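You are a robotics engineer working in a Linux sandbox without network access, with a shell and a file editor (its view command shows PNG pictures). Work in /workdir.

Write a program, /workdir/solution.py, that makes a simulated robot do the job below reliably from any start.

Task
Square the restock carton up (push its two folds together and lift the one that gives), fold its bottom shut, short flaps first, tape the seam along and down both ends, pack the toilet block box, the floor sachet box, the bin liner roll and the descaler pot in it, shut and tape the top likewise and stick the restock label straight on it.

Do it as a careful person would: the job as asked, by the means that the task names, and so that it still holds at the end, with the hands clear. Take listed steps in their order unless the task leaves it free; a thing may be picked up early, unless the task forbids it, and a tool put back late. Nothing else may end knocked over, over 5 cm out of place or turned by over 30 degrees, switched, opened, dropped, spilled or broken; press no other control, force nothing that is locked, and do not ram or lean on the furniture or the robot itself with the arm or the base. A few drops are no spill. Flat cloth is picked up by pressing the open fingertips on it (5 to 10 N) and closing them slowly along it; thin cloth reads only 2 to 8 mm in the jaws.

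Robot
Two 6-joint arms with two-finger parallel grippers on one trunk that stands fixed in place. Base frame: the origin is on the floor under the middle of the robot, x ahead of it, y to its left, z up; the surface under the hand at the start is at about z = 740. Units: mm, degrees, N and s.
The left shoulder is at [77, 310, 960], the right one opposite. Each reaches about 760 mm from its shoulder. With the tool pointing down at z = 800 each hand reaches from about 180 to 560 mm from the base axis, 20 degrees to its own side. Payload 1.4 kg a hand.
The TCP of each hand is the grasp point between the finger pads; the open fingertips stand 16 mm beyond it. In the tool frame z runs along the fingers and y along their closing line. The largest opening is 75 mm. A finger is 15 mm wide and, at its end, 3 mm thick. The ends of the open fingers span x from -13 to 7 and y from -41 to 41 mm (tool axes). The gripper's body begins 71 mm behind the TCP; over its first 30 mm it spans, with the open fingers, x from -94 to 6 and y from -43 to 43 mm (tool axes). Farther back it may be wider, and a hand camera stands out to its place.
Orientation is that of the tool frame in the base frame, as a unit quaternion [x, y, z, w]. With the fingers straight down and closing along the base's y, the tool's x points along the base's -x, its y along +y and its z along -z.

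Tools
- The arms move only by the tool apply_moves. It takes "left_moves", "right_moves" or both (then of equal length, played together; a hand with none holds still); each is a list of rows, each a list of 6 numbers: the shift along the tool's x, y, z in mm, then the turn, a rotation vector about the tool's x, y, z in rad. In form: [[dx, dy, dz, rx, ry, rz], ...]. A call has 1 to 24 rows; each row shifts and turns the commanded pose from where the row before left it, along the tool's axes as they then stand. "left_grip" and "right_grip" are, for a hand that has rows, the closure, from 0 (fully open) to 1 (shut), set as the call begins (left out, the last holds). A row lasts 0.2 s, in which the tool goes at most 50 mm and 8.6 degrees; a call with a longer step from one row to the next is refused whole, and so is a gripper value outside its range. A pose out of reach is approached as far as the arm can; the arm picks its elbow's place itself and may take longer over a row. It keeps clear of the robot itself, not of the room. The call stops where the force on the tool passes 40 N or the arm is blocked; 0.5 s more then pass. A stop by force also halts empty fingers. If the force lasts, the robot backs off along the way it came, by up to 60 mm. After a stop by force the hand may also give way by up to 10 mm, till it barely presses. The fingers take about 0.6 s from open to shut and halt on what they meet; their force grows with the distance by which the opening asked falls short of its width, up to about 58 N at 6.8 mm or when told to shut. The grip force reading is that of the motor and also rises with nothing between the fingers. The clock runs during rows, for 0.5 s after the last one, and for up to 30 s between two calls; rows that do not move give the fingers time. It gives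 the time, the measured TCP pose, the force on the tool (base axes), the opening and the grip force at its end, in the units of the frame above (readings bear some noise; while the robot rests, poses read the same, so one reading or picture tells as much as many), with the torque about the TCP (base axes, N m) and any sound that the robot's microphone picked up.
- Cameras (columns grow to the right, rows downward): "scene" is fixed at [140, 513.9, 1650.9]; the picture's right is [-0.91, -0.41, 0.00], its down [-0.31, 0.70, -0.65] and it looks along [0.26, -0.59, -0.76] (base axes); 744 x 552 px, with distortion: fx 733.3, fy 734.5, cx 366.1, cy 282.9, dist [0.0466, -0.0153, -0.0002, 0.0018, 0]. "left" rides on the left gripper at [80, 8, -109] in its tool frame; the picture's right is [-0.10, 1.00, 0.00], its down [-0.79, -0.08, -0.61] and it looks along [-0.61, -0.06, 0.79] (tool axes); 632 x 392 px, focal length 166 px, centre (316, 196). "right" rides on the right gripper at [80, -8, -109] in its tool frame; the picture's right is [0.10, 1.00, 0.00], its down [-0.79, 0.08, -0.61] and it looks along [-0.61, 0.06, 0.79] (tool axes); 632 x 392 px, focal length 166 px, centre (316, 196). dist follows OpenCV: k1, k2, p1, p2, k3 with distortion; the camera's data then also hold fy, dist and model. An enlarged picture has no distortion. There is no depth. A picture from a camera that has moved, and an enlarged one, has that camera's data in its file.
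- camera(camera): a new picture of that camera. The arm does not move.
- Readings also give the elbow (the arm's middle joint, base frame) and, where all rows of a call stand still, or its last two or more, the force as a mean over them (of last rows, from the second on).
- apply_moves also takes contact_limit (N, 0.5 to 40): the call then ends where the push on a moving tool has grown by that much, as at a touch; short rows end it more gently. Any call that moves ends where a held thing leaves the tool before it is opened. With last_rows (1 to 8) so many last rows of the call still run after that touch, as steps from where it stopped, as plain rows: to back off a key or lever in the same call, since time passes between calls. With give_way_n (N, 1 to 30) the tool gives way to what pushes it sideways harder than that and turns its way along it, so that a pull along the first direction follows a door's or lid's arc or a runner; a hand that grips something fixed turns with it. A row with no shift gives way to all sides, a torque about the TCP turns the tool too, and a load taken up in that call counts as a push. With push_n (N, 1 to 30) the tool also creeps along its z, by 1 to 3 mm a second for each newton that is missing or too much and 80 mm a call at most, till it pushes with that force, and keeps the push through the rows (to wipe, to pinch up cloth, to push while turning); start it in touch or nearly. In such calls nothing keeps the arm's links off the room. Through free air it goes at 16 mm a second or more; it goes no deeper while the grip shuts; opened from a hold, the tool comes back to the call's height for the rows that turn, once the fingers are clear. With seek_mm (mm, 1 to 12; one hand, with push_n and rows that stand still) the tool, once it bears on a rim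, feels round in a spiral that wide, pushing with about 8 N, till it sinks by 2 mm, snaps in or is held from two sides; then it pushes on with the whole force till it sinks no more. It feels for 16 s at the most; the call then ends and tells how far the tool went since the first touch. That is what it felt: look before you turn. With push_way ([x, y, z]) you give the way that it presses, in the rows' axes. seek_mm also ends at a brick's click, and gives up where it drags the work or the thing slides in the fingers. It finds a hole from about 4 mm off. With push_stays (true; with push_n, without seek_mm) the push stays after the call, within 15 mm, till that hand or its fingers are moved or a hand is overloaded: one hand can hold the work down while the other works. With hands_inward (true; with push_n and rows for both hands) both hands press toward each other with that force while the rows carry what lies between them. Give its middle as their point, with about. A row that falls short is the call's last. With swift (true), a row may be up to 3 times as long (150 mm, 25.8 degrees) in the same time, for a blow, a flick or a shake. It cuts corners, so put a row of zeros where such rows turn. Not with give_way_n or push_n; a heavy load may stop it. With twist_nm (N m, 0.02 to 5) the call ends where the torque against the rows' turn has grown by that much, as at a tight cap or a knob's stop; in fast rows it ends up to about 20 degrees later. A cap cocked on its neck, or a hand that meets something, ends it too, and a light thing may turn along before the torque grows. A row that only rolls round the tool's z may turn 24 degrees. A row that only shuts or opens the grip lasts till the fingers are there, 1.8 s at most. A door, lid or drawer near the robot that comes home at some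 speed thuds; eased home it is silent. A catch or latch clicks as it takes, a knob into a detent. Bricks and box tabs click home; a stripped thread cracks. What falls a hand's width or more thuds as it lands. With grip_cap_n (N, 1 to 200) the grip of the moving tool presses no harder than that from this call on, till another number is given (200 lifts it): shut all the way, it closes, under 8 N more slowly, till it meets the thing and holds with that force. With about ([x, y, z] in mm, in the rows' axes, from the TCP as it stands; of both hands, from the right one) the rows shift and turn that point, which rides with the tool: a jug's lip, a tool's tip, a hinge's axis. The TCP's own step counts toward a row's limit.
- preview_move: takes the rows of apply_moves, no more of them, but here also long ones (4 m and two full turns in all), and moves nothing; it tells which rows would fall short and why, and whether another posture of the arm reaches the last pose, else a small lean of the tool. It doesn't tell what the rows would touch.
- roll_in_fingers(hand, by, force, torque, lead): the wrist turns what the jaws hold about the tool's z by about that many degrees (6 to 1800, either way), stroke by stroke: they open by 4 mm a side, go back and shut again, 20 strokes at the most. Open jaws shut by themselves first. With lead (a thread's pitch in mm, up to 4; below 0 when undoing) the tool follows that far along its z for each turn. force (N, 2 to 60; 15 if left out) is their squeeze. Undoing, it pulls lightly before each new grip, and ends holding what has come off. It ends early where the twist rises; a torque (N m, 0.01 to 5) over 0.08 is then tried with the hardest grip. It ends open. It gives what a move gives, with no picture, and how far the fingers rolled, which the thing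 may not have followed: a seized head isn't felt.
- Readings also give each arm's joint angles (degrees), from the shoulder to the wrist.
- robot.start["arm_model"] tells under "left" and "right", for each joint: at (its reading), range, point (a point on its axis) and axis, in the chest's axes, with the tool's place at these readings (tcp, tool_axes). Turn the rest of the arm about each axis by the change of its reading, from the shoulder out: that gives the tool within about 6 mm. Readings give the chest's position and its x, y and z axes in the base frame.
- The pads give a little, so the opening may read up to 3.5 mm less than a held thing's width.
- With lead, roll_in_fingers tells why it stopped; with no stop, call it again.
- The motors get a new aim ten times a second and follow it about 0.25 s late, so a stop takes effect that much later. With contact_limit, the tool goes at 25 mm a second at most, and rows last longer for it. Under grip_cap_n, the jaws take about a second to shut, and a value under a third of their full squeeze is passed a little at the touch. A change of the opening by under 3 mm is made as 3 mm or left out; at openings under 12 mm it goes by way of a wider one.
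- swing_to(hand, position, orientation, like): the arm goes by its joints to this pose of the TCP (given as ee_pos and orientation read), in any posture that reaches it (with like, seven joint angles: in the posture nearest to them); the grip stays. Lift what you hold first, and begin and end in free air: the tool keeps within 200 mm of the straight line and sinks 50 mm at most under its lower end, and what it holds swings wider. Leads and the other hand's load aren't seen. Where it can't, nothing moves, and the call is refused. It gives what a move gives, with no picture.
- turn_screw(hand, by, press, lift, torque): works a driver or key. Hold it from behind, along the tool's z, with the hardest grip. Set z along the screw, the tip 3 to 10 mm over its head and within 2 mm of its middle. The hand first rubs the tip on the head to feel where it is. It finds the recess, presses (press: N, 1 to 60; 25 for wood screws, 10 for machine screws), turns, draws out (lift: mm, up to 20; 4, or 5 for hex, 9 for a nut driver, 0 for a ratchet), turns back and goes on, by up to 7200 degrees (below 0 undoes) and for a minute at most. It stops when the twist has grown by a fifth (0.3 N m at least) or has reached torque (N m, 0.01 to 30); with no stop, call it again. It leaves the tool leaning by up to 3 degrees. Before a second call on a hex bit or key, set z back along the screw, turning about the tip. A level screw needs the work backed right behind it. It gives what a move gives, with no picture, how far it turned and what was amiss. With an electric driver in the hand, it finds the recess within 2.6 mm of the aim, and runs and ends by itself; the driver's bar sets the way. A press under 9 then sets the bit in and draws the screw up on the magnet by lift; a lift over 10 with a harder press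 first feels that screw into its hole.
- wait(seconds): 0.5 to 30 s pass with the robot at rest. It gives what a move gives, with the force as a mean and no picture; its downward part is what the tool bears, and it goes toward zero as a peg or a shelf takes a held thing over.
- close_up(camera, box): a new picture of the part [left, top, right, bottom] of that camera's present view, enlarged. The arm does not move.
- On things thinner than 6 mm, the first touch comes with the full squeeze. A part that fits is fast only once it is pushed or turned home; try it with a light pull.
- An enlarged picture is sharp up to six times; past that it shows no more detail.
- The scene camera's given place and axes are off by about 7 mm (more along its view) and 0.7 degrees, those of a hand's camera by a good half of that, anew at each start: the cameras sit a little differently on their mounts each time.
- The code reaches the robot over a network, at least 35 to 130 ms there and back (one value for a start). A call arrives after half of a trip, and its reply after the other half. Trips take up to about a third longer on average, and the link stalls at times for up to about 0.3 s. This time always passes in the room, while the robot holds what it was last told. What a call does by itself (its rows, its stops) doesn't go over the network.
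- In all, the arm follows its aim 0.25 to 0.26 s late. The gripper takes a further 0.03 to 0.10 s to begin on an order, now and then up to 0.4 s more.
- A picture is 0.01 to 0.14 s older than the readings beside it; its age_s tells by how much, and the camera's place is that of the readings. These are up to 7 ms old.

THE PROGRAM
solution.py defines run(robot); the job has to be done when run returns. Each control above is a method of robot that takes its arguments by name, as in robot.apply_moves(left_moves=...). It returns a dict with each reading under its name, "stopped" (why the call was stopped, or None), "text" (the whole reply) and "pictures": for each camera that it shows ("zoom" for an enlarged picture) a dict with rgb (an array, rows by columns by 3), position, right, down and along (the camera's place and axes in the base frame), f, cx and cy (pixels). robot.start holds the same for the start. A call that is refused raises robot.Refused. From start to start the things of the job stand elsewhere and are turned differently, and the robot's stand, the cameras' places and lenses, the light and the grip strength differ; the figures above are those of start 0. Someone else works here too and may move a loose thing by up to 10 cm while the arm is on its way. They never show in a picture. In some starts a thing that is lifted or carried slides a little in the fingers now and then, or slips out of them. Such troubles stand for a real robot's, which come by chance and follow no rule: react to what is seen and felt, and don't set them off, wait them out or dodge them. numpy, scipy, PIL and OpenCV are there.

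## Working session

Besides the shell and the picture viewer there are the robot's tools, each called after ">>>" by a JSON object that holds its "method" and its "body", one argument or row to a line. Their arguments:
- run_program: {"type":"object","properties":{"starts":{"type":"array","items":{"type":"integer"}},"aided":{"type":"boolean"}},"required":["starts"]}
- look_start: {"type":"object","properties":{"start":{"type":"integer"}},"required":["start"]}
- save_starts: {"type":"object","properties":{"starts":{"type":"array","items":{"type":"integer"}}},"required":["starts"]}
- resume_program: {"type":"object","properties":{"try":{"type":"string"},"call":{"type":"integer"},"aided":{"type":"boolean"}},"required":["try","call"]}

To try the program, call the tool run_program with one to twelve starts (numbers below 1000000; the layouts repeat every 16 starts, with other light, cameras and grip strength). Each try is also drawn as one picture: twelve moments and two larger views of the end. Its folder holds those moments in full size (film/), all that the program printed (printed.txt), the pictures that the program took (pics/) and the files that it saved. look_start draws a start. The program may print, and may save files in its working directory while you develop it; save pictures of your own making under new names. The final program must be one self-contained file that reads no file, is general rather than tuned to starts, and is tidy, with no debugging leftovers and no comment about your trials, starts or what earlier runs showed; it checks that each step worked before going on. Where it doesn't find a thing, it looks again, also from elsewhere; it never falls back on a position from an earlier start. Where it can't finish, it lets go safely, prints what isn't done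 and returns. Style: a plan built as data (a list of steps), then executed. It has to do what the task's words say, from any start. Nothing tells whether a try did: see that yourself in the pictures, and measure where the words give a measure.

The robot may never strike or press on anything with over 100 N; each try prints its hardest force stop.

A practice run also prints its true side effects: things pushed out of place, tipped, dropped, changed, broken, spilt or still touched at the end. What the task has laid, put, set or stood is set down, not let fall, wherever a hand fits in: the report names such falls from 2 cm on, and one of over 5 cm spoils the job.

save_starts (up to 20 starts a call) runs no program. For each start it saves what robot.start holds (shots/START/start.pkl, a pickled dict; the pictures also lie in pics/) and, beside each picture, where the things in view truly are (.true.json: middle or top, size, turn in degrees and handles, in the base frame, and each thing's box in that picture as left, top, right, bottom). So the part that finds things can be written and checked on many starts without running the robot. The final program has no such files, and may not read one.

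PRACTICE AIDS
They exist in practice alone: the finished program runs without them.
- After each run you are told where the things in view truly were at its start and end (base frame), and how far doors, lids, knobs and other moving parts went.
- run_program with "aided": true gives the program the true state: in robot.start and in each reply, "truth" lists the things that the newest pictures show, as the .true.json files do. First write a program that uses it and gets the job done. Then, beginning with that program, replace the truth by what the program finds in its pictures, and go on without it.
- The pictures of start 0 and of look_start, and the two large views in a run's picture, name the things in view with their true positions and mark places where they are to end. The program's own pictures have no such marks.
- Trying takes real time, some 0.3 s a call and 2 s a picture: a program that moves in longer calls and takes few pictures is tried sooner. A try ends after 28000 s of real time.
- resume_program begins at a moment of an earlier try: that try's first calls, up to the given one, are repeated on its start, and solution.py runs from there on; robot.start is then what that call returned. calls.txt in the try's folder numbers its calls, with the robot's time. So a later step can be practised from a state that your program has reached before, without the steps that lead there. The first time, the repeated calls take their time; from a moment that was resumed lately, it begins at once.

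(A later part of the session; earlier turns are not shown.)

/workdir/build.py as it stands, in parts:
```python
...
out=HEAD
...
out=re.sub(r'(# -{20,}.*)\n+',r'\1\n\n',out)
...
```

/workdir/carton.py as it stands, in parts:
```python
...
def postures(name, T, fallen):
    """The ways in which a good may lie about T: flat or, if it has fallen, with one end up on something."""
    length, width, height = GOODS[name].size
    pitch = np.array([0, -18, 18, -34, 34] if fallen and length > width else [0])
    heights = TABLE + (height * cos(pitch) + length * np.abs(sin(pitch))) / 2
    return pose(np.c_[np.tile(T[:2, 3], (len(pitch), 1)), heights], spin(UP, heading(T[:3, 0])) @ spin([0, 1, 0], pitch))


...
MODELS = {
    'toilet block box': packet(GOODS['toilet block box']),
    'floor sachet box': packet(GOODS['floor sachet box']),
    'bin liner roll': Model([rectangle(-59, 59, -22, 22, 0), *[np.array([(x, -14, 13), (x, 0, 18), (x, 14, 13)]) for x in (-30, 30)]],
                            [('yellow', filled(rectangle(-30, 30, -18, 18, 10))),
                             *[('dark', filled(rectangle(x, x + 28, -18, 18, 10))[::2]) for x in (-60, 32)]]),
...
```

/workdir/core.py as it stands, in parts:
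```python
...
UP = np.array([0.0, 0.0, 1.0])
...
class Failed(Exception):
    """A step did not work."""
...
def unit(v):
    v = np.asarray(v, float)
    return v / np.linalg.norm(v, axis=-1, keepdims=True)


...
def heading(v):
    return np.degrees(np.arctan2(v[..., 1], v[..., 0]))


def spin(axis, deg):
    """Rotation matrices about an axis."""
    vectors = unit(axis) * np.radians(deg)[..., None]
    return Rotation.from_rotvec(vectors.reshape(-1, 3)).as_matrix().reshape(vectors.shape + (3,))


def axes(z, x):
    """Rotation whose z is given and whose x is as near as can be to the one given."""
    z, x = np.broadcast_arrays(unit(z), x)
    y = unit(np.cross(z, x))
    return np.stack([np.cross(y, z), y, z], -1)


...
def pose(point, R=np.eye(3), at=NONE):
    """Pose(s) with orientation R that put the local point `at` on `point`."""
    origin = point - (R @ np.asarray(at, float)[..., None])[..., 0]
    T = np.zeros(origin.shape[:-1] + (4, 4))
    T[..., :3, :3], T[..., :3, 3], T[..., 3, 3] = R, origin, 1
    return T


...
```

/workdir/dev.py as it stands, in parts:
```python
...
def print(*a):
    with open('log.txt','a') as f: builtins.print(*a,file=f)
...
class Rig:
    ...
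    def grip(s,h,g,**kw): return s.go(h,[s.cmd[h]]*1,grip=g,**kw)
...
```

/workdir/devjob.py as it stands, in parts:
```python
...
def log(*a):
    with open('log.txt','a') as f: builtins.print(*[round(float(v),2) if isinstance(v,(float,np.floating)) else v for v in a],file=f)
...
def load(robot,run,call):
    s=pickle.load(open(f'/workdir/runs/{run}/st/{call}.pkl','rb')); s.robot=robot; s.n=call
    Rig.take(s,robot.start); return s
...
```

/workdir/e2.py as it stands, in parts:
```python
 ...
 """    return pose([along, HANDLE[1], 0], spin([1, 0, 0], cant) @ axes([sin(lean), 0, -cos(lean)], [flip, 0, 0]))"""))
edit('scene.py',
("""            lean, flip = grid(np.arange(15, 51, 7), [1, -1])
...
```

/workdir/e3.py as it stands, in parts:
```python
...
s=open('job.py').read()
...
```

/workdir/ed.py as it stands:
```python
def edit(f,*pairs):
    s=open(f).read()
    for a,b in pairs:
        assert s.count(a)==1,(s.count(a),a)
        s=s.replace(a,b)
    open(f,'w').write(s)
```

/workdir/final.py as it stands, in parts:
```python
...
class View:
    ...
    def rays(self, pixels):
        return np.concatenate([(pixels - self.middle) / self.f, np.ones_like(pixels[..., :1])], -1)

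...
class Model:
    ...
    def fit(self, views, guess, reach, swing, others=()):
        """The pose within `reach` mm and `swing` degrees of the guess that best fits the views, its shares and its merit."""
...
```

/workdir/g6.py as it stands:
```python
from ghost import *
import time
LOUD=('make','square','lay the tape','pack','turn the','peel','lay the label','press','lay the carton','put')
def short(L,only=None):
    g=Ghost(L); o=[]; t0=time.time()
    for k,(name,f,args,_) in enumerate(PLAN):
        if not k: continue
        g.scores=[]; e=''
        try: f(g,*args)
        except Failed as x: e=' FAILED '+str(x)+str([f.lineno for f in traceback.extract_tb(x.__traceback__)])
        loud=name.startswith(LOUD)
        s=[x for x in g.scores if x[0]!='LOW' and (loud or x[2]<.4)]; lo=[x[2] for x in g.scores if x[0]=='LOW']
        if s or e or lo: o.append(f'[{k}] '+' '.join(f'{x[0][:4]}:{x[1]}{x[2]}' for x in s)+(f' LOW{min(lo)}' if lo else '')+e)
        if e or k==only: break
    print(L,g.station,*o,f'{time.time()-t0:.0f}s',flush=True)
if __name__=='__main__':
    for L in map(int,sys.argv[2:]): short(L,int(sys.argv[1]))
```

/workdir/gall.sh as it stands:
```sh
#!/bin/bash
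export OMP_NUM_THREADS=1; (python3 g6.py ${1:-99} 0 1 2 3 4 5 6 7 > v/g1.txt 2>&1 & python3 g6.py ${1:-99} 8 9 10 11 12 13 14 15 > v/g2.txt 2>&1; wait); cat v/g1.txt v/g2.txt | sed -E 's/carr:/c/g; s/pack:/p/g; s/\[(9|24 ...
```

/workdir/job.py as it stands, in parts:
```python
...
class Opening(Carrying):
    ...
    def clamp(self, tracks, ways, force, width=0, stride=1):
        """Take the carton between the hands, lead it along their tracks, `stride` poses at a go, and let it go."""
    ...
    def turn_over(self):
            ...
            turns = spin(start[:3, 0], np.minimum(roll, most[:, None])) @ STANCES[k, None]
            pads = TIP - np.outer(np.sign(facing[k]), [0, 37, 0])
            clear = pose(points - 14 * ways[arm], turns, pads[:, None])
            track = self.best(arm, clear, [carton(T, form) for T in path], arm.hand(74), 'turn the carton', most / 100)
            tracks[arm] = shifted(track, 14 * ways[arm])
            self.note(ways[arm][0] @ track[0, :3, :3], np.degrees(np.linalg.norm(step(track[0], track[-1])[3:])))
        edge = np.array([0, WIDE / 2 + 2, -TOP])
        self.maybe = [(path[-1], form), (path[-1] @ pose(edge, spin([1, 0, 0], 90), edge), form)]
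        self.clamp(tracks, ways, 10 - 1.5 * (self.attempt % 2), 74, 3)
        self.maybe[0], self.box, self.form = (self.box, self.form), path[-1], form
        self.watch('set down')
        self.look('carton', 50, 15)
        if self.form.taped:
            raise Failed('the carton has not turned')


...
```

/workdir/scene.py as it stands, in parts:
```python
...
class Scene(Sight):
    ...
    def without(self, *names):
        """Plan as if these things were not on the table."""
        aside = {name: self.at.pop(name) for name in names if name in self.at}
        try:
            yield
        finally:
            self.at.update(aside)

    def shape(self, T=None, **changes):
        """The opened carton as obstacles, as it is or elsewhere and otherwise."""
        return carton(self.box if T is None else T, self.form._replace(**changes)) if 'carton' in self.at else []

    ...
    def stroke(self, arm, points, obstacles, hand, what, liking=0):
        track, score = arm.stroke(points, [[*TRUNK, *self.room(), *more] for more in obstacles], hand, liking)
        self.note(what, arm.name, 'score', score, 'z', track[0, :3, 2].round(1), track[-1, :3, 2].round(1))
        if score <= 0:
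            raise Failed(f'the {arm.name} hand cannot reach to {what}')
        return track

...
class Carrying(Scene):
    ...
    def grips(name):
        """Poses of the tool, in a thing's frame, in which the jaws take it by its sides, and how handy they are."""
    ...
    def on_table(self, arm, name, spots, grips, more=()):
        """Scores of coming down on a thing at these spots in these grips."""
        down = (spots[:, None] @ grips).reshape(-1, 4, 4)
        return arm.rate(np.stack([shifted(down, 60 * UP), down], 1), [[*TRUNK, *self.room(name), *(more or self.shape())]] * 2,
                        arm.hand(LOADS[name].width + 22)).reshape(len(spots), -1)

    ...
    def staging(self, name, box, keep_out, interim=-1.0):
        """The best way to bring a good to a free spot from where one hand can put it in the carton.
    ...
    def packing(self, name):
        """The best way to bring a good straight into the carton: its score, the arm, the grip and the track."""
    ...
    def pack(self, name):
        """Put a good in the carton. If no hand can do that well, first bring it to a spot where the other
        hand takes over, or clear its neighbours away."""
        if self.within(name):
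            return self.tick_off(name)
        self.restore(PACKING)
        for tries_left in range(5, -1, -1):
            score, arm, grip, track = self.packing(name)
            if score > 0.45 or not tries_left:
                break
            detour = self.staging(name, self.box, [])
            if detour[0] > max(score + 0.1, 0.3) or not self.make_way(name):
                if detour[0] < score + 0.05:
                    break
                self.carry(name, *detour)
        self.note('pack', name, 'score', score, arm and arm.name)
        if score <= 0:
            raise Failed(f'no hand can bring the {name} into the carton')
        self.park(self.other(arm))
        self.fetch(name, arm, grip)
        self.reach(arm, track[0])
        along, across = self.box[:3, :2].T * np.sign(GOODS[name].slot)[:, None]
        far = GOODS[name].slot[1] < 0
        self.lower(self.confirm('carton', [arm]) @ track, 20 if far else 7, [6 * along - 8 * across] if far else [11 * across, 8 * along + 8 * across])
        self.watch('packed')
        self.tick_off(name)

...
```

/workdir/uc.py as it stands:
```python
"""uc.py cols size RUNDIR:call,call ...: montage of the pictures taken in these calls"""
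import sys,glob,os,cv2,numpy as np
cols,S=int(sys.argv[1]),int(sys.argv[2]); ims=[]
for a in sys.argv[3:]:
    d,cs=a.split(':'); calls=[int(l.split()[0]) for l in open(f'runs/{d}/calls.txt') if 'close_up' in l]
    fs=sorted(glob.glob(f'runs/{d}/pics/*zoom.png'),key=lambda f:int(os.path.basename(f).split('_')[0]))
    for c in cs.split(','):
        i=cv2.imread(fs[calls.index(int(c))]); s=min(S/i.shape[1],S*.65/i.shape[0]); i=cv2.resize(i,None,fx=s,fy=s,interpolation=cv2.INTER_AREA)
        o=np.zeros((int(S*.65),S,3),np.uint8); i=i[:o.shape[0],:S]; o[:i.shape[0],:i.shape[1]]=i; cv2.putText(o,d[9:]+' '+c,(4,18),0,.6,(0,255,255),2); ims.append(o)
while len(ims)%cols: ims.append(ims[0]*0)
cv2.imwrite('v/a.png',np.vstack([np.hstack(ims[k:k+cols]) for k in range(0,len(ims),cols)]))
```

View /workdir/v/a.png

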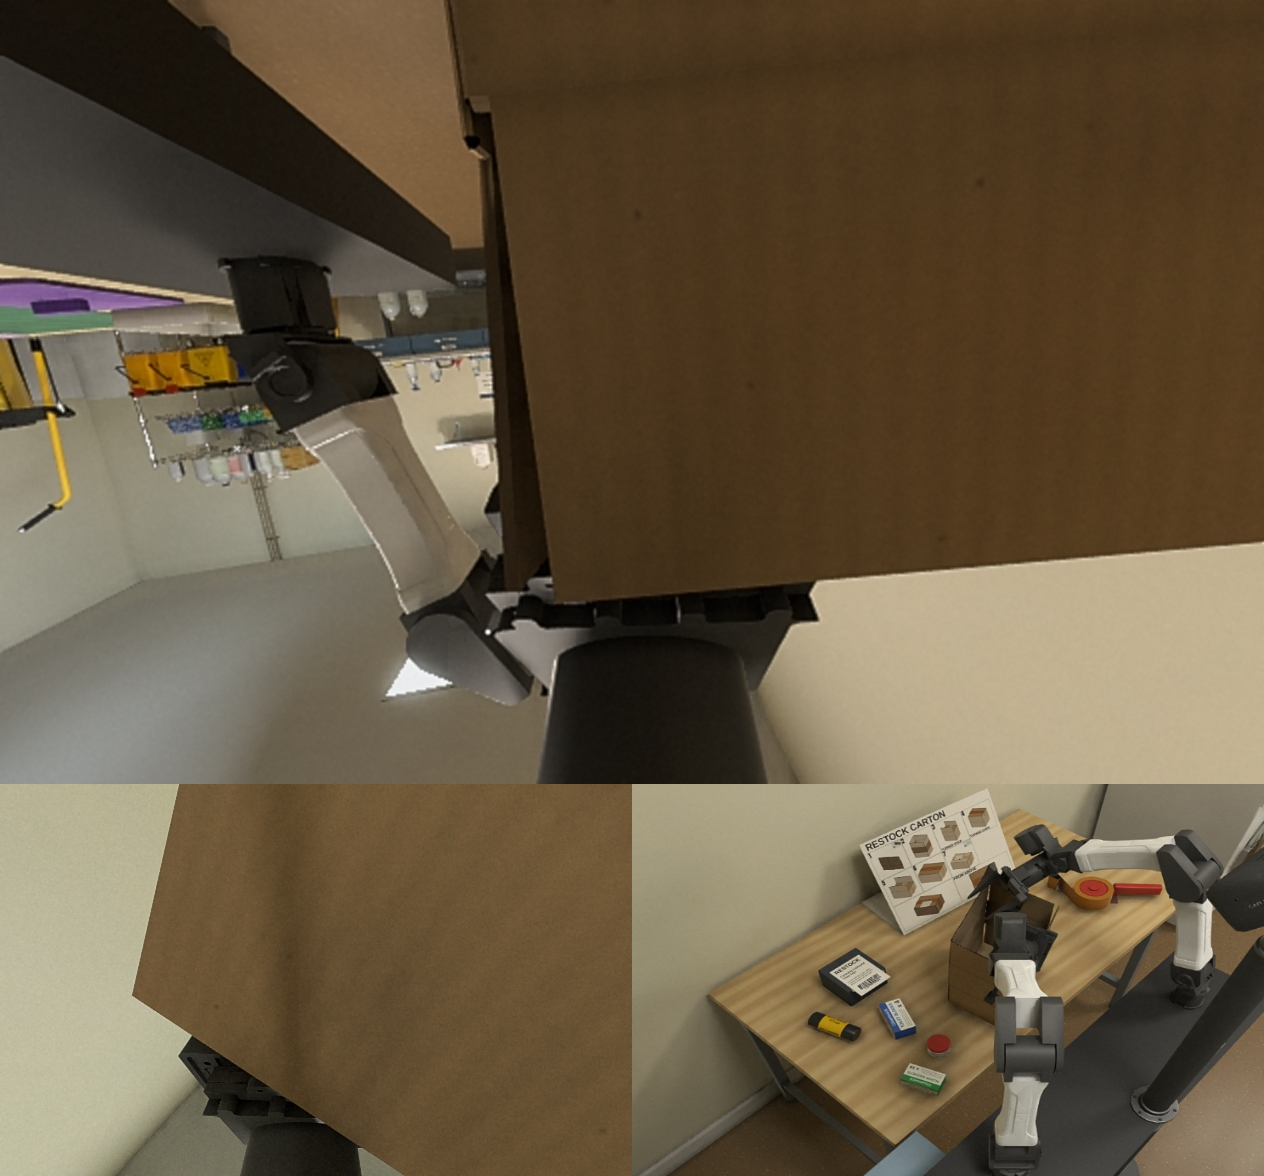

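```bash
cd /workdir && ls runs/078_start102/pics | grep png | tail -32 | tr '\n' ' '; cat up.py; python3 uc.py 3 500 runs/078_start102:432,435,438,441 ; cat runs/078_start102/pics/432_zoom.json; ls runs/075_start70/st | sort -n | tail -3; grep "^#####" runs/075_start70/log.txt | sed -n 14,20p; grep -n "def snap" -A8 sight.py
```

```text
462_zoom.png 463_zoom.png 473_zoom.png 474_zoom.png 476_zoom.png 477_zoom.png 479_zoom.png 480_zoom.png 482_zoom.png 483_zoom.png 488_zoom.png 491_zoom.png 492_zoom.png 494_zoom.png 495_zoom.png 497_zoom.png 498_zoom.png 500_zoom.png 501_zoom.png 511_zoom.png 512_zoom.png 514_zoom.png 515_zoom.png 517_zoom.png 518_zoom.png 520_zoom.png 521_zoom.png 524_zoom.png 527_zoom.png 548_zoom.png 558_zoom.png 568_zoom.png """up.py RUNDIR first last [cols size]: montage of the program's own pictures"""
import sys,glob,os,cv2,numpy as np
d,a,b=sys.argv[1],int(sys.argv[2]),int(sys.argv[3]); cols=int(sys.argv[4]) if len(sys.argv)>4 else 4; S=int(sys.argv[5]) if len(sys.argv)>5 else 330
fs=[f for f in sorted(glob.glob(f'runs/{d}/pics/*.png')) if a<=int(os.path.basename(f).split('_')[0])<=b]
ims=[]
for f in fs:
    i=cv2.imread(f); s=S/max(i.shape[:2]); i=cv2.resize(i,None,fx=s,fy=s,interpolation=cv2.INTER_AREA); c=np.zeros((S,S,3),np.uint8); c[:i.shape[0],:i.shape[1]]=i[:S,:S]
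    cv2.putText(c,os.path.basename(f)[:4],(4,18),0,.6,(0,255,255),2); ims.append(c)
while len(ims)%cols: ims.append(ims[0]*0)
cv2.imwrite('v/a.png',np.vstack([np.hstack(ims[k:k+cols]) for k in range(0,len(ims),cols)]))
print(len(fs))
{"position": [427.0, 173.4, 945.7], "right": [-0.7833, 0.4404, -0.4388], "down": [0.1631, 0.8267, 0.5384], "along": [0.5999, 0.3502, -0.7194], "f": 240.7, "cx": 428.5, "cy": 284.6, "age_s": 0.13}675.pkl
704.pkl
706.pkl
##### 13 stand it on its bottom t 653.8 call 331 cpu 141 real 1677 MB 284 1904
##### 14 spread the long top flaps t 694.8 call 347 cpu 144 real 1737 MB 284 1890
##### 15 pack the toilet block box t 739.1 call 364 cpu 148 real 1798 MB 284 2073
##### 16 pack the floor sachet box t 829.6 call 411 cpu 164 real 1943 MB 284 2275
##### 17 pack the bin liner roll t 878.4 call 435 cpu 175 real 2025 MB 284 2259
##### 18 pack the descaler pot t 949.7 call 472 cpu 185 real 2136 MB 284 2256
##### 19 lay the tape gun ready t 1005.9 call 499 cpu 196 real 2244 MB 285 2255
342:    def snap(self, arm, box=(0, 0, *PICTURE)):
343-        reply = self.take(self.robot.close_up(camera=arm.name, box=[int(side) for side in box]))
344-        return View(reply['pictures']['zoom'], arm, self.arms)
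345-
346-    def survey(self):
347-        """Picture the table from many postures, high over it, and calibrate the arms by these views."""
348-        views = []
349-        for q in SURVEY:
350-            tracks = {arm: arm.tool(np.linspace(arm.joints(arm.aim)[0], q, 13)[1:]) for arm in self.arms}Traceback (most recent call last):
  File "/workdir/uc.py", line 5, in <module>
    d,cs=a.split(':'); calls=[int(l.split()[0]) for l in open(f'runs/{d}/calls.txt') if 'close_up' in l]
                                                         ~~~~^^^^^^^^^^^^^^^^^^^^^^^
FileNotFoundError: [Errno 2] No such file or directory: 'runs/runs/078_start102/calls.txt'
```

```bash
cd /workdir && python3 up.py 078_start102 428 463 4 400; ls runs/078_start102/pics | grep png | sed -n '/^42[0-9]/,/^46/p' | tr '\n' ' '; cat uc.py | head -12
```

```text
16
"""uc.py cols size RUNDIR:call,call ...: montage of the pictures taken in these calls"""
import sys,glob,os,cv2,numpy as np
cols,S=int(sys.argv[1]),int(sys.argv[2]); ims=[]
for a in sys.argv[3:]:
    d,cs=a.split(':'); calls=[int(l.split()[0]) for l in open(f'runs/{d}/calls.txt') if 'close_up' in l]
    fs=sorted(glob.glob(f'runs/{d}/pics/*zoom.png'),key=lambda f:int(os.path.basename(f).split('_')[0]))
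    for c in cs.split(','):
        i=cv2.imread(fs[calls.index(int(c))]); s=min(S/i.shape[1],S*.65/i.shape[0]); i=cv2.resize(i,None,fx=s,fy=s,interpolation=cv2.INTER_AREA)
        o=np.zeros((int(S*.65),S,3),np.uint8); i=i[:o.shape[0],:S]; o[:i.shape[0],:i.shape[1]]=i; cv2.putText(o,d[9:]+' '+c,(4,18),0,.6,(0,255,255),2); ims.append(o)
while len(ims)%cols: ims.append(ims[0]*0)
cv2.imwrite('v/a.png',np.vstack([np.hstack(ims[k:k+cols]) for k in range(0,len(ims),cols)]))
```

View /workdir/v/a.png

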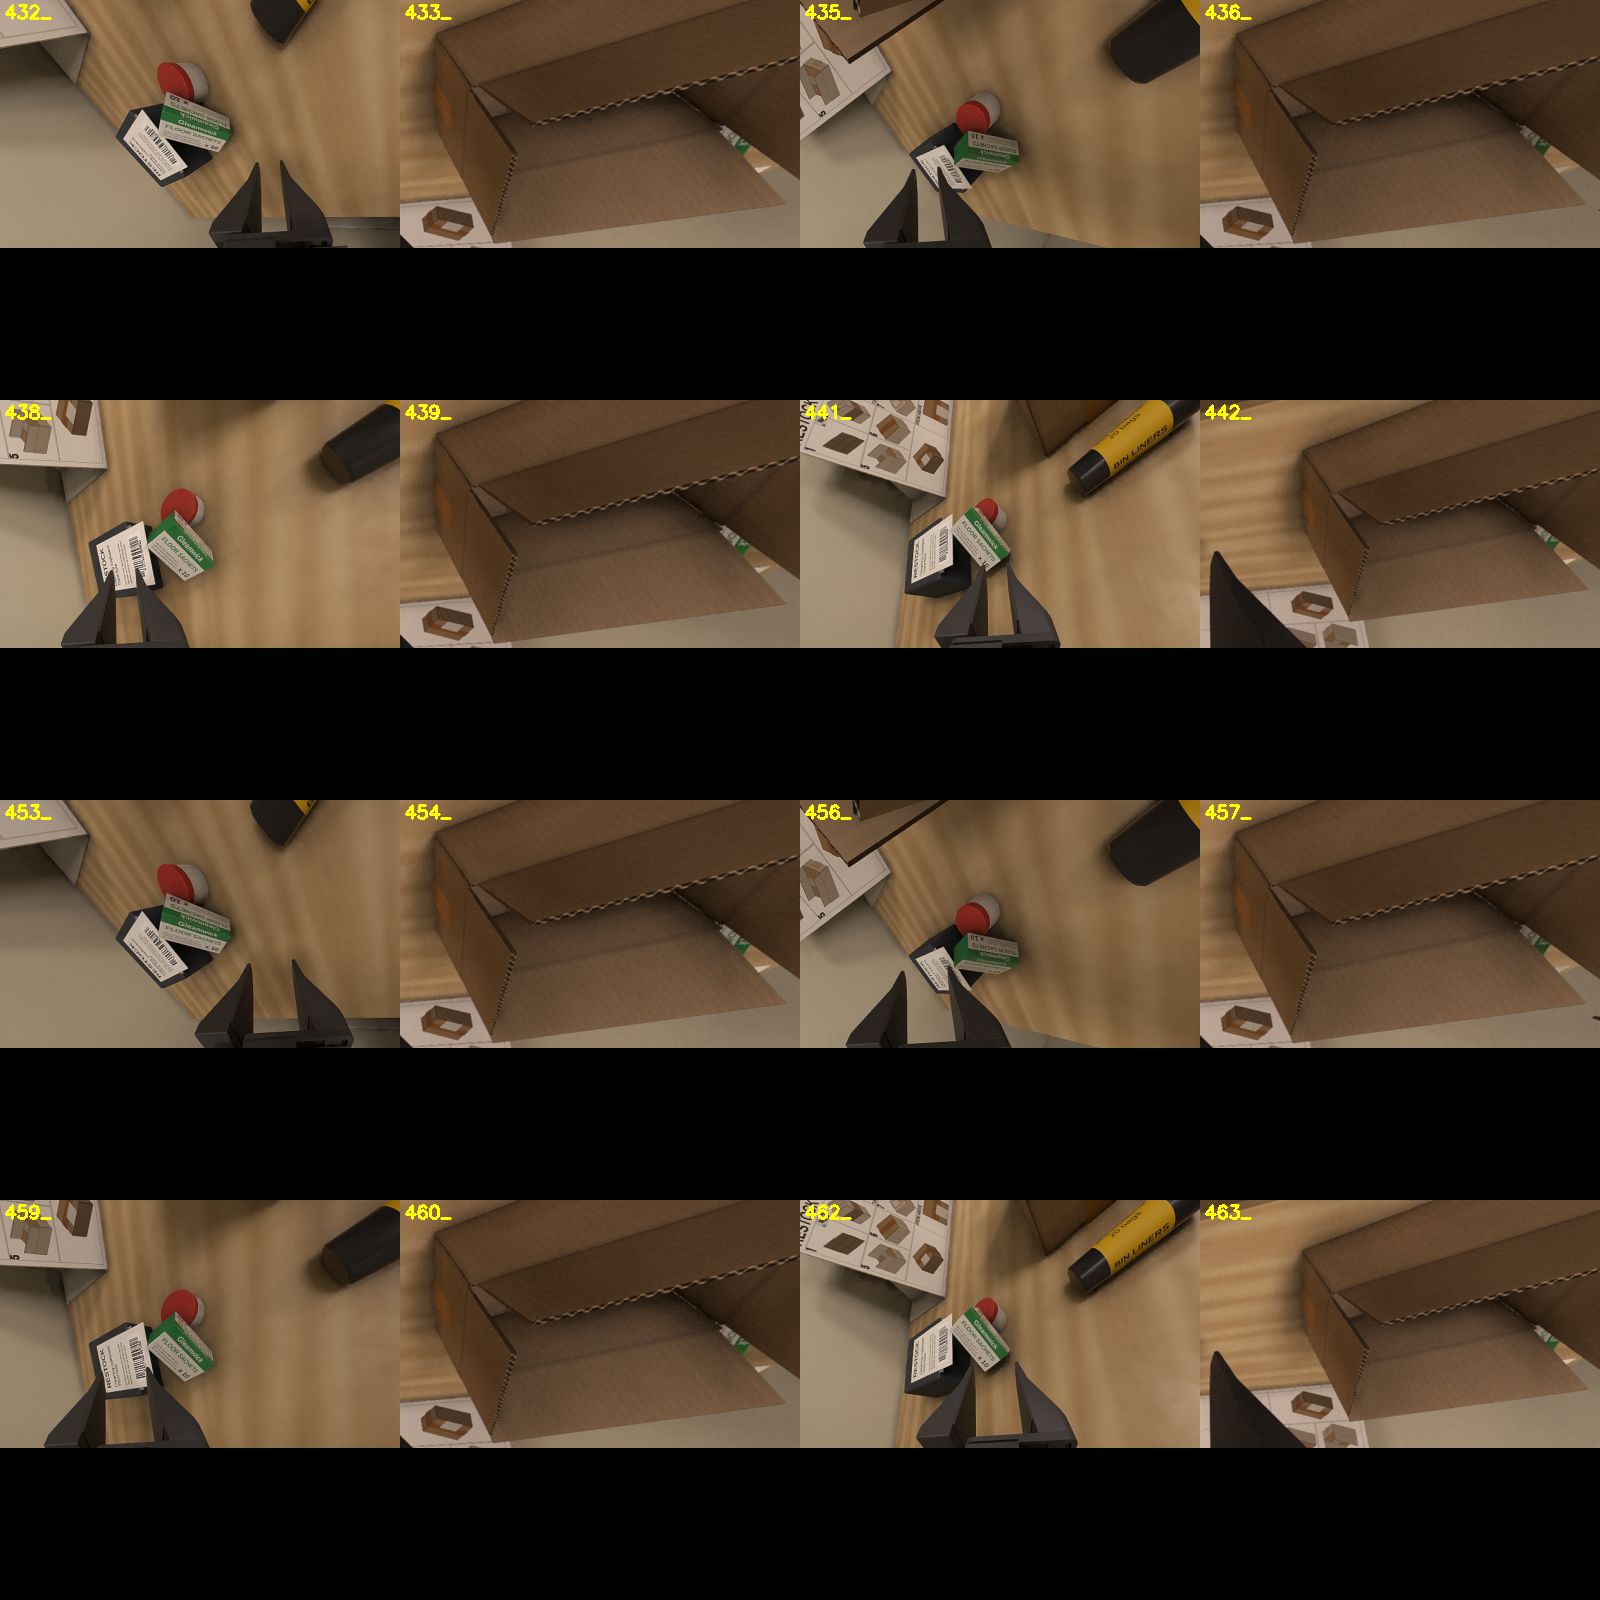

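```bash
cd /workdir && cat > t8.py <<'EOF'
from devjob import *
import devjob,json
devjob.log=lambda *a:None
j=pickle.load(open('runs/075_start70/st/411.pkl','rb')); j.note=lambda *a:None
print({k:(v[:3,3].round(),round(heading(v[:3,0]))) for k,v in j.at.items()})
class V(View):
    T=None
    def __init__(s,n):
        c=json.load(open(f'runs/078_start102/pics/{n}_zoom.json')); s.rgb=cv2.imread(f'runs/078_start102/pics/{n}_zoom.png')[...,::-1].copy()
        s.f=c['f']; s.middle=np.array([c['cx'],c['cy']])-.5; s.T=pose(np.array(c['position']),axes(c['along'],c['right'])); s.open=np.ones(s.rgb.shape[:2],np.uint8); s.arm=j.left
n='floor sachet box'
for k in (432,438,441,435):
    v=V(k); out=[]
    g=pose([560,200,760],np.eye(3))
    r=v.T[:3,:3]@unit(v.rays(np.array({432:(196,125),438:(182,148),441:(180,138),435:(188,152)}[k])*v.rgb.shape[1]/400)); p=v.T[:3,3]+r*(775-v.T[2,3])/r[2]
    for T in postures(n,pose(p,np.eye(3)),True):
        F,(c,e),s=MODELS[n].fit([v],T,130,180,[])
        out.append(f'{np.degrees(np.arcsin(F[2,0])):.0f}:{F[:2,3].round()} h{heading(F[:3,0]):.0f} c{c:.2f} e{e:.2f} s{s:.2f}')
    print(k,p.round(),' | '.join(out))
EOF
python3 t8.py
```

```text
{'table': (array([ 656., -221.,  740.]), 0), 'leaflet': (array([ 882., -277.,  873.]), -92), 'label': (array([725., 148., 815.]), -87), 'floor sachet box': (array([577., 194., 758.]), 141), 'bin liner roll': (array([430., 188., 758.]), 125), 'descaler pot': (array([636.,  92., 760.]), 0), 'carton': (array([ 467., -129.,  793.]), 99), 'tape gun': (array([ 661., -455.,  769.]), 40)}
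432 [654. 133. 775.] 0:[692. 126.] h145 c0.74 e0.21 s0.95 | 18:[682. 125.] h156 c0.76 e0.25 s1.01 | -18:[653. 134.] h130 c0.67 e0.30 s0.96 | 34:[620. 159.] h164 c0.63 e0.20 s0.83 | -34:[644. 139.] h118 c0.63 e0.27 s0.89
438 [644. 145. 775.] 0:[653. 145.] h124 c0.78 e0.23 s1.01 | 18:[644. 150.] h124 c0.70 e0.26 s0.96 | -18:[647. 147.] h115 c0.74 e0.29 s1.04 | 34:[642. 149.] h133 c0.70 e0.23 s0.94 | -34:[644. 144.] h112 c0.70 e0.41 s1.12
441 [659. 124. 775.] 0:[684.  88.] h121 c0.72 e0.22 s0.94 | 18:[647. 142.] h124 c0.72 e0.32 s1.05 | -18:[645. 145.] h115 c0.70 e0.31 s1.02 | 34:[768. 122.] h-171 c0.62 e0.26 s0.86 | -34:[640. 145.] h112 c0.74 e0.39 s1.13
435 [649. 145. 775.] 0:[670. 168.] h161 c0.57 e0.18 s0.75 | 18:[647. 164.] h179 c0.57 e0.16 s0.74 | -18:[658. 147.] h140 c0.59 e0.29 s0.88 | 34:[648. 153.] h-166 c0.61 e0.20 s0.81 | -34:[652. 142.] h112 c0.69 e0.24 s0.92
```

```bash
cd /workdir && cat > t9.py <<'EOF'
from devjob import *
import devjob,json
devjob.log=lambda *a:None
j=pickle.load(open('runs/075_start70/st/411.pkl','rb')); j.note=lambda *a:None
n='floor sachet box'
for p,h in (((643,144),112),((635,150),118),((625,160),125)):
  for T in postures(n,pose([*p,0],spin(UP,h)),True):
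    if abs(np.degrees(np.arcsin(T[2,0]))+34)<1:
      j.at[n]=T; g,l=j.grips(n)
      pk=j.on_table(j.left,n,T[None],g)[0]
      print(p,h,'pick',pk.max().round(2),'pack',round(j.packing(n)[0],2),'stage',round(j.staging(n,j.box,[])[0],2))
      for o in ('label','descaler pot'):
        with j.without(o): print('   without',o,j.on_table(j.left,n,T[None],g)[0].max().round(2))
      o='descaler pot'; print('   pot pick',j.on_table(j.left,o,j.at[o][None],j.grips(o)[0])[0].max().round(2))
EOF
python3 t9.py
```

```text
(643, 144) 112 pick -0.19 pack 0 stage -0.19
   without label 0.89
   without descaler pot -0.19
   pot pick -1.0
(635, 150) 118 pick -0.04 pack 0 stage -0.04
   without label 1.3
   without descaler pot -0.04
   pot pick -1.0
(625, 160) 125 pick 0.57 pack 0 stage 0.57
   without label 2.01
   without descaler pot 0.57
   pot pick -0.79
```

```bash
cd /workdir && cat > e3.py <<'EOF'
from ed import edit
edit('scene.py',
("""        if score <= 0:
            raise Failed(f'there is no place to put the {name}')
""","""        if score <= -min(self.attempt, 5) / 16:     # after failures, make do with less clearance
            raise Failed(f'there is no place to put the {name}')
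"""),
("""                if detour[0] < score + 0.05:
                    break
""","""                if score > 0 and detour[0] < score + 0.05:
                    break
"""))
edit('job.py',
("""        self.clamp(tracks, ways, 10 - 1.5 * (self.attempt % 2), 74, 3)
""","""        force, stride = ((10, 3), (8.5, 1))[self.attempt % 2]
        self.clamp(tracks, ways, force, 74, stride)
"""))
EOF
python3 e3.py; grep -n "attempt" core.py sight.py carton.py scene.py job.py devjob.py g6.py; ./gall.sh
```

```text
scene.py:11:        self.form, self.maybe, self.attempt, self.slips = Form(), [], 0, 0     # maybe: other poses and forms that the carton may be in
scene.py:359:        if score <= -min(self.attempt, 5) / 16:     # after failures, make do with less clearance
scene.py:513:        if off[0] > (45 if self.attempt else 25):
job.py:157:        if self.attempt > 1:
job.py:266:        if self.form.corner == 90 and self.attempt and self.astray(lying, 90):
job.py:316:        start, form, axis = self.box @ pose(NONE, spin([1, 0, 0], 180)), Form(lower=SHUT), np.array([0, (-56, -51, -60)[self.attempt % 3], 9])
job.py:334:        force, stride = ((10, 3), (8.5, 1))[self.attempt % 2]
job.py:412:        if lean[2] > 20 or lean[2] < 0 and not self.attempt:
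job.py:420:        forces = ways[2:] * np.interp(-angles[2:], [0, 15], [0, 6 + min(self.attempt, 2) / 2])[:, None]
job.py:455:            if sum(lags) < -15 and not part.start and not self.attempt:
job.py:851:        job.attempt = sum(failures[k:k + 2])
Traceback (most recent call last):
  File "/workdir/g6.py", line 17, in <module>
    for L in map(int,sys.argv[2:]): short(L,int(sys.argv[1]))
                                    ~~~~~^^^^^^^^^^^^^^^^^^^^
  File "/workdir/g6.py", line 6, in short
    for k,(name,f,args,_) in enumerate(PLAN):
          ^^^^^^^^^^^^^^^
ValueError: too many values to unpack (expected 4)
Traceback (most recent call last):
  File "/workdir/g6.py", line 17, in <module>
    for L in map(int,sys.argv[2:]): short(L,int(sys.argv[1]))
                                    ~~~~~^^^^^^^^^^^^^^^^^^^^
  File "/workdir/g6.py", line 6, in short
    for k,(name,f,args,_) in enumerate(PLAN):
          ^^^^^^^^^^^^^^^
ValueError: too many values to unpack (expected 4)
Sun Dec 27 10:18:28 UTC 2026
```

```bash
cd /workdir && sed -i 's/(name,f,args,_) in/(name,f,args,*_) in/' g6.py && ./gall.sh
```

```text
0 [ 440. -130.] [1] ct0.97 cb0.68 [2] squa:b1.04 [4] ct1.0 [12] shov:b0.58 turn:l1.04 turn:r0.64 [15] pt1.08 [16] pf0.83 [17] pb0.86 [18] pd0.86 [27] ct0.6 [28] shov:b0.6 [29] labe:l0.86 [30] dab:r1.42 [31] dab:l1.81 dab:r2.0 29s
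1 [ 470. -130.] [1] nudg:b1.29 ct0.43 [2] squa:b1.16 [4] ct1.0 [7]  LOW2.0 [12] shov:b0.52 turn:l1.04 turn:r0.76 [15] pt1.08 [16] pf0.5 [17] cb0.75 pb0.86 [18] pd0.72 [27] ct0.6 [29] labe:r0.75 [30] dab:l1.91 [31] dab:l1.81 dab:r2.0 25s
2 [ 420. -130.] [1] cf0.75 [2] squa:b1.33 [4] ct1.0 [12] shov:b0.58 turn:l1.05 turn:r0.55 [15] pt1.05 [16] pf0.95 [17] cb0.75 pb0.86 [18] pd1.06 [27] ct0.6 [28] shov:b0.61 [29] labe:l0.87 [30] dab:r1.98 [31] dab:l1.81 dab:r2.0 25s
3 [ 420. -130.] [1] cf0.77 [2] squa:b0.93 [4] ct1.0 [12] shov:b0.58 turn:l1.05 turn:r0.55 [15] pt1.08 [16] pf0.95 [17] cb0.75 pb0.86 [18] pd1.06 [27] ct0.6 [28] shov:b0.61 [29] labe:l0.87 [30] dab:r1.98 [31] dab:l1.81 dab:r2.0 26s
4 [ 440. -130.] [1] cf0.75 [2] squa:b0.95 [4] ct1.0 [12] shov:b0.58 turn:l1.04 turn:r0.64 [15] ct0.92 pt1.07 LOW-0.8 [16] pf0.95 [17] cd0.77 cb0.74 pb0.86 LOW-0.8 [18] pd0.86 [27] ct0.6 [28] shov:b0.6 [29] labe:l0.86 [30] dab:r1.42 [31] dab:l1.81 dab:r2.0 31s
5 [ 440. -130.] [1] nudg:b1.59 ct0.89 cb0.67 cd0.44 [2] squa:b1.33 [4] ct0.16 [12] shov:b0.58 turn:l1.04 turn:r0.64 [15] pt1.08 [16] pf0.83 [17] pb0.86 [18] pd0.56 [27] ct0.46 [28] shov:b0.41 [29] labe:l0.01 LOW2.4 [30] dab:r1.98 [31] dab:l1.81 dab:r2.0 27s
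6 [ 470. -130.] [1] ct0.42 [2] squa:b0.52 [4] ct1.0 [7]  LOW2.0 [12] shov:b0.52 turn:l1.04 turn:r0.76 [15] ct0.95 pt1.08 [16] pf0.72 [17] cb0.75 pb0.86 [18] pd0.72 [27] ct0.6 [28] shov:b0.61 [29] labe:l0.87 [30] dab:r1.98 [31] dab:l1.81 dab:r2.0 29s
7 [ 440. -130.] [1] cd0.77 [2] squa:b1.06 [4] ct1.0 [12] shov:b0.58 turn:l1.04 turn:r0.64 [15] ct0.95 pt1.1 [16] pf0.83 [17] cb0.75 pb0.86 [18] pd0.86 [27] ct0.6 [28] shov:b0.61 [29] labe:l0.86 [30] dab:r1.42 [31] dab:l1.81 dab:r2.0 28s
8 [ 460. -130.] [1] ct0.89 cf0.75 [2] squa:b1.03 [4] ct1.0 [12] shov:b0.51 turn:l1.04 turn:r0.73 [15] pt1.08 [16] pf0.83 [17] pb0.72 LOW-0.8 [18] pd0.85 [27] ct0.6 [29] labe:r0.86 [30] dab:l1.9 [31] dab:l1.81 dab:r2.0 27s
9 [ 470. -130.] [1] ct0.8 cf0.63 cd0.65 [2] squa:b0.87 [4] ct0.96 [7]  LOW2.0 [12] shov:b0.52 turn:l1.04 turn:r0.76 [15] pt1.09 [16] pf0.72 [17] cb0.76 pb0.86 [18] pd0.72 [27] ct0.6 [28] shov:b0.61 [29] labe:r0.86 [30] dab:l1.67 [31] dab:l1.81 dab:r2.0 27s
10 [ 420. -140.] [1] nudg:b1.56 ct0.94 cf0.75 [2] squa:b1.24 [4] ct1.0 [12] shov:b0.56 turn:l1.04 turn:r0.66 [15] pt1.11 [16] pf0.95 [17] pb0.81 [18] pd0.87 [27] ct0.6 [28] shov:b0.63 [29] labe:r0.79 [30] dab:l1.67 [31] dab:l1.81 dab:r2.0 25s
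11 [ 460. -130.] [1] ct0.87 cf0.83 [2] squa:b1.13 [4] ct0.91 [12] shov:b0.51 turn:l1.04 turn:r0.73 [15] pt1.09 [16] pf0.95 [17] pb0.81 [18] pd0.85 [27] ct0.6 [29] labe:r0.86 [30] dab:l1.9 [31] dab:l1.81 dab:r2.0 22s
12 [ 430. -130.] [1] ct0.95 cf0.8 cb0.62 cd0.77 [2] squa:b1.01 [4] ct0.98 [12] shov:b0.58 turn:l1.04 turn:r0.6 [15] pt1.1 [16] pf0.95 [17] pb0.81 [18] pd0.84 [27] ct0.6 [28] shov:b0.6 [29] labe:r0.86 [30] dab:l1.91 [31] dab:l1.91 dab:r2.0 27s
13 [ 440. -130.] [1] ct0.5 cb0.75 [2] squa:b1.12 [4] ct1.0 [12] shov:b0.58 turn:l1.04 turn:r0.64 [15] pt1.08 [16] pf0.83 [17] pb0.86 [18] pd0.86 [27] ct0.6 [29] labe:r0.65 [30] dab:l1.91 [31] dab:l1.81 dab:r2.0 22s
14 [ 440. -130.] [1] ct0.92 cf0.75 [2] squa:b0.81 LOW-0.2 [12] shov:b0.58 turn:l1.04 turn:r0.64 [15] pt1.08 [16] pf0.95 [17] cb0.74 pb0.86 [18] pd0.86 [28] shov:b0.61 [29] labe:l0.86 [30] dab:r1.42 [31] dab:l1.81 dab:r2.0 24s
15 [ 440. -130.] [1] ct0.57 cf0.75 cd0.77 [2] squa:b1.07 [4] ct1.0 [12] shov:b0.58 turn:l1.04 turn:r0.64 [15] pt1.08 [16] pf0.95 [17] pb0.81 [18] pd0.86 [27] ct0.6 [29] labe:r0.79 [30] dab:l1.91 [31] dab:l1.81 dab:r2.0 25s
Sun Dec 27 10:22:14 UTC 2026
```

```bash
cd /workdir && cat > t10.py <<'EOF'
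from devjob import *
import devjob,glob
devjob.log=lambda *a:None
for d in sorted(glob.glob('runs/07[56]_start*')):
  L=[l for l in open(d+'/log.txt') if l.startswith('##### ')]
  out=[]
  for st,f in ((4,'ready_gun'),(27,'return_gun')):
    ks=[int(l.split('call ')[1].split()[0]) for l in L if l.startswith(f'##### {st} ')]
    if not ks: continue
    try: j=pickle.load(open(f'{d}/st/{ks[0]}.pkl','rb'))
    except Exception as e: continue
    j.note=lambda *a:None
    j.carry=lambda name,score,arm,grip,spot: out.append((st,round(float(score),2),None if grip is None else int(round(np.degrees(np.arcsin(grip[1,2]))))))
    j.attempt=0
    getattr(j,f)()
  print(d[5:],int(d.split('start')[1])%16,out)
EOF
python3 t10.py
```

```text
075_start64 0 [(4, 1.0, 0)]
075_start65 1 [(4, 1.0, 0), (27, 0.6, 0)]
075_start67 3 [(4, 1.0, 0), (27, 0.6, 0)]
075_start68 4 [(4, 1.0, 0), (27, 0.6, 0)]
075_start69 5 [(4, 0.13, 0)]
075_start70 6 [(4, 1.0, 0), (27, 0.6, 0)]
075_start72 8 [(4, 1.0, 0)]
075_start74 10 [(4, 1.0, 0)]
075_start75 11 [(4, 0.88, 0), (27, 0.6, 0)]
075_start76 12 [(4, 0.97, 0), (27, 0.6, 0)]
075_start77 13 [(4, 1.0, 0)]
075_start79 15 [(4, 1.0, 0), (27, 0.6, 0)]
076_start80 0 [(4, 1.0, 0), (27, 0.6, 0)]
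076_start81 1 [(4, 1.0, 0), (27, 0.6, 0)]
076_start82 2 [(4, 1.0, 0), (27, 0.6, 0)]
076_start84 4 [(4, 1.0, 0), (27, 0.6, 0)]
076_start85 5 [(4, 0.13, 0), (27, 0.46, 0)]
076_start87 7 [(4, 1.0, 0)]
076_start88 8 [(4, 1.0, 0)]
076_start89 9 [(4, 0.74, 0), (27, 0.46, 0)]
076_start90 10 [(4, 0.99, 0), (27, 0.6, 0)]
076_start91 11 [(4, 0.87, 0), (27, 0.6, 0)]
076_start93 13 [(4, 1.0, 0), (27, 0.6, 0)]
076_start94 14 []
```

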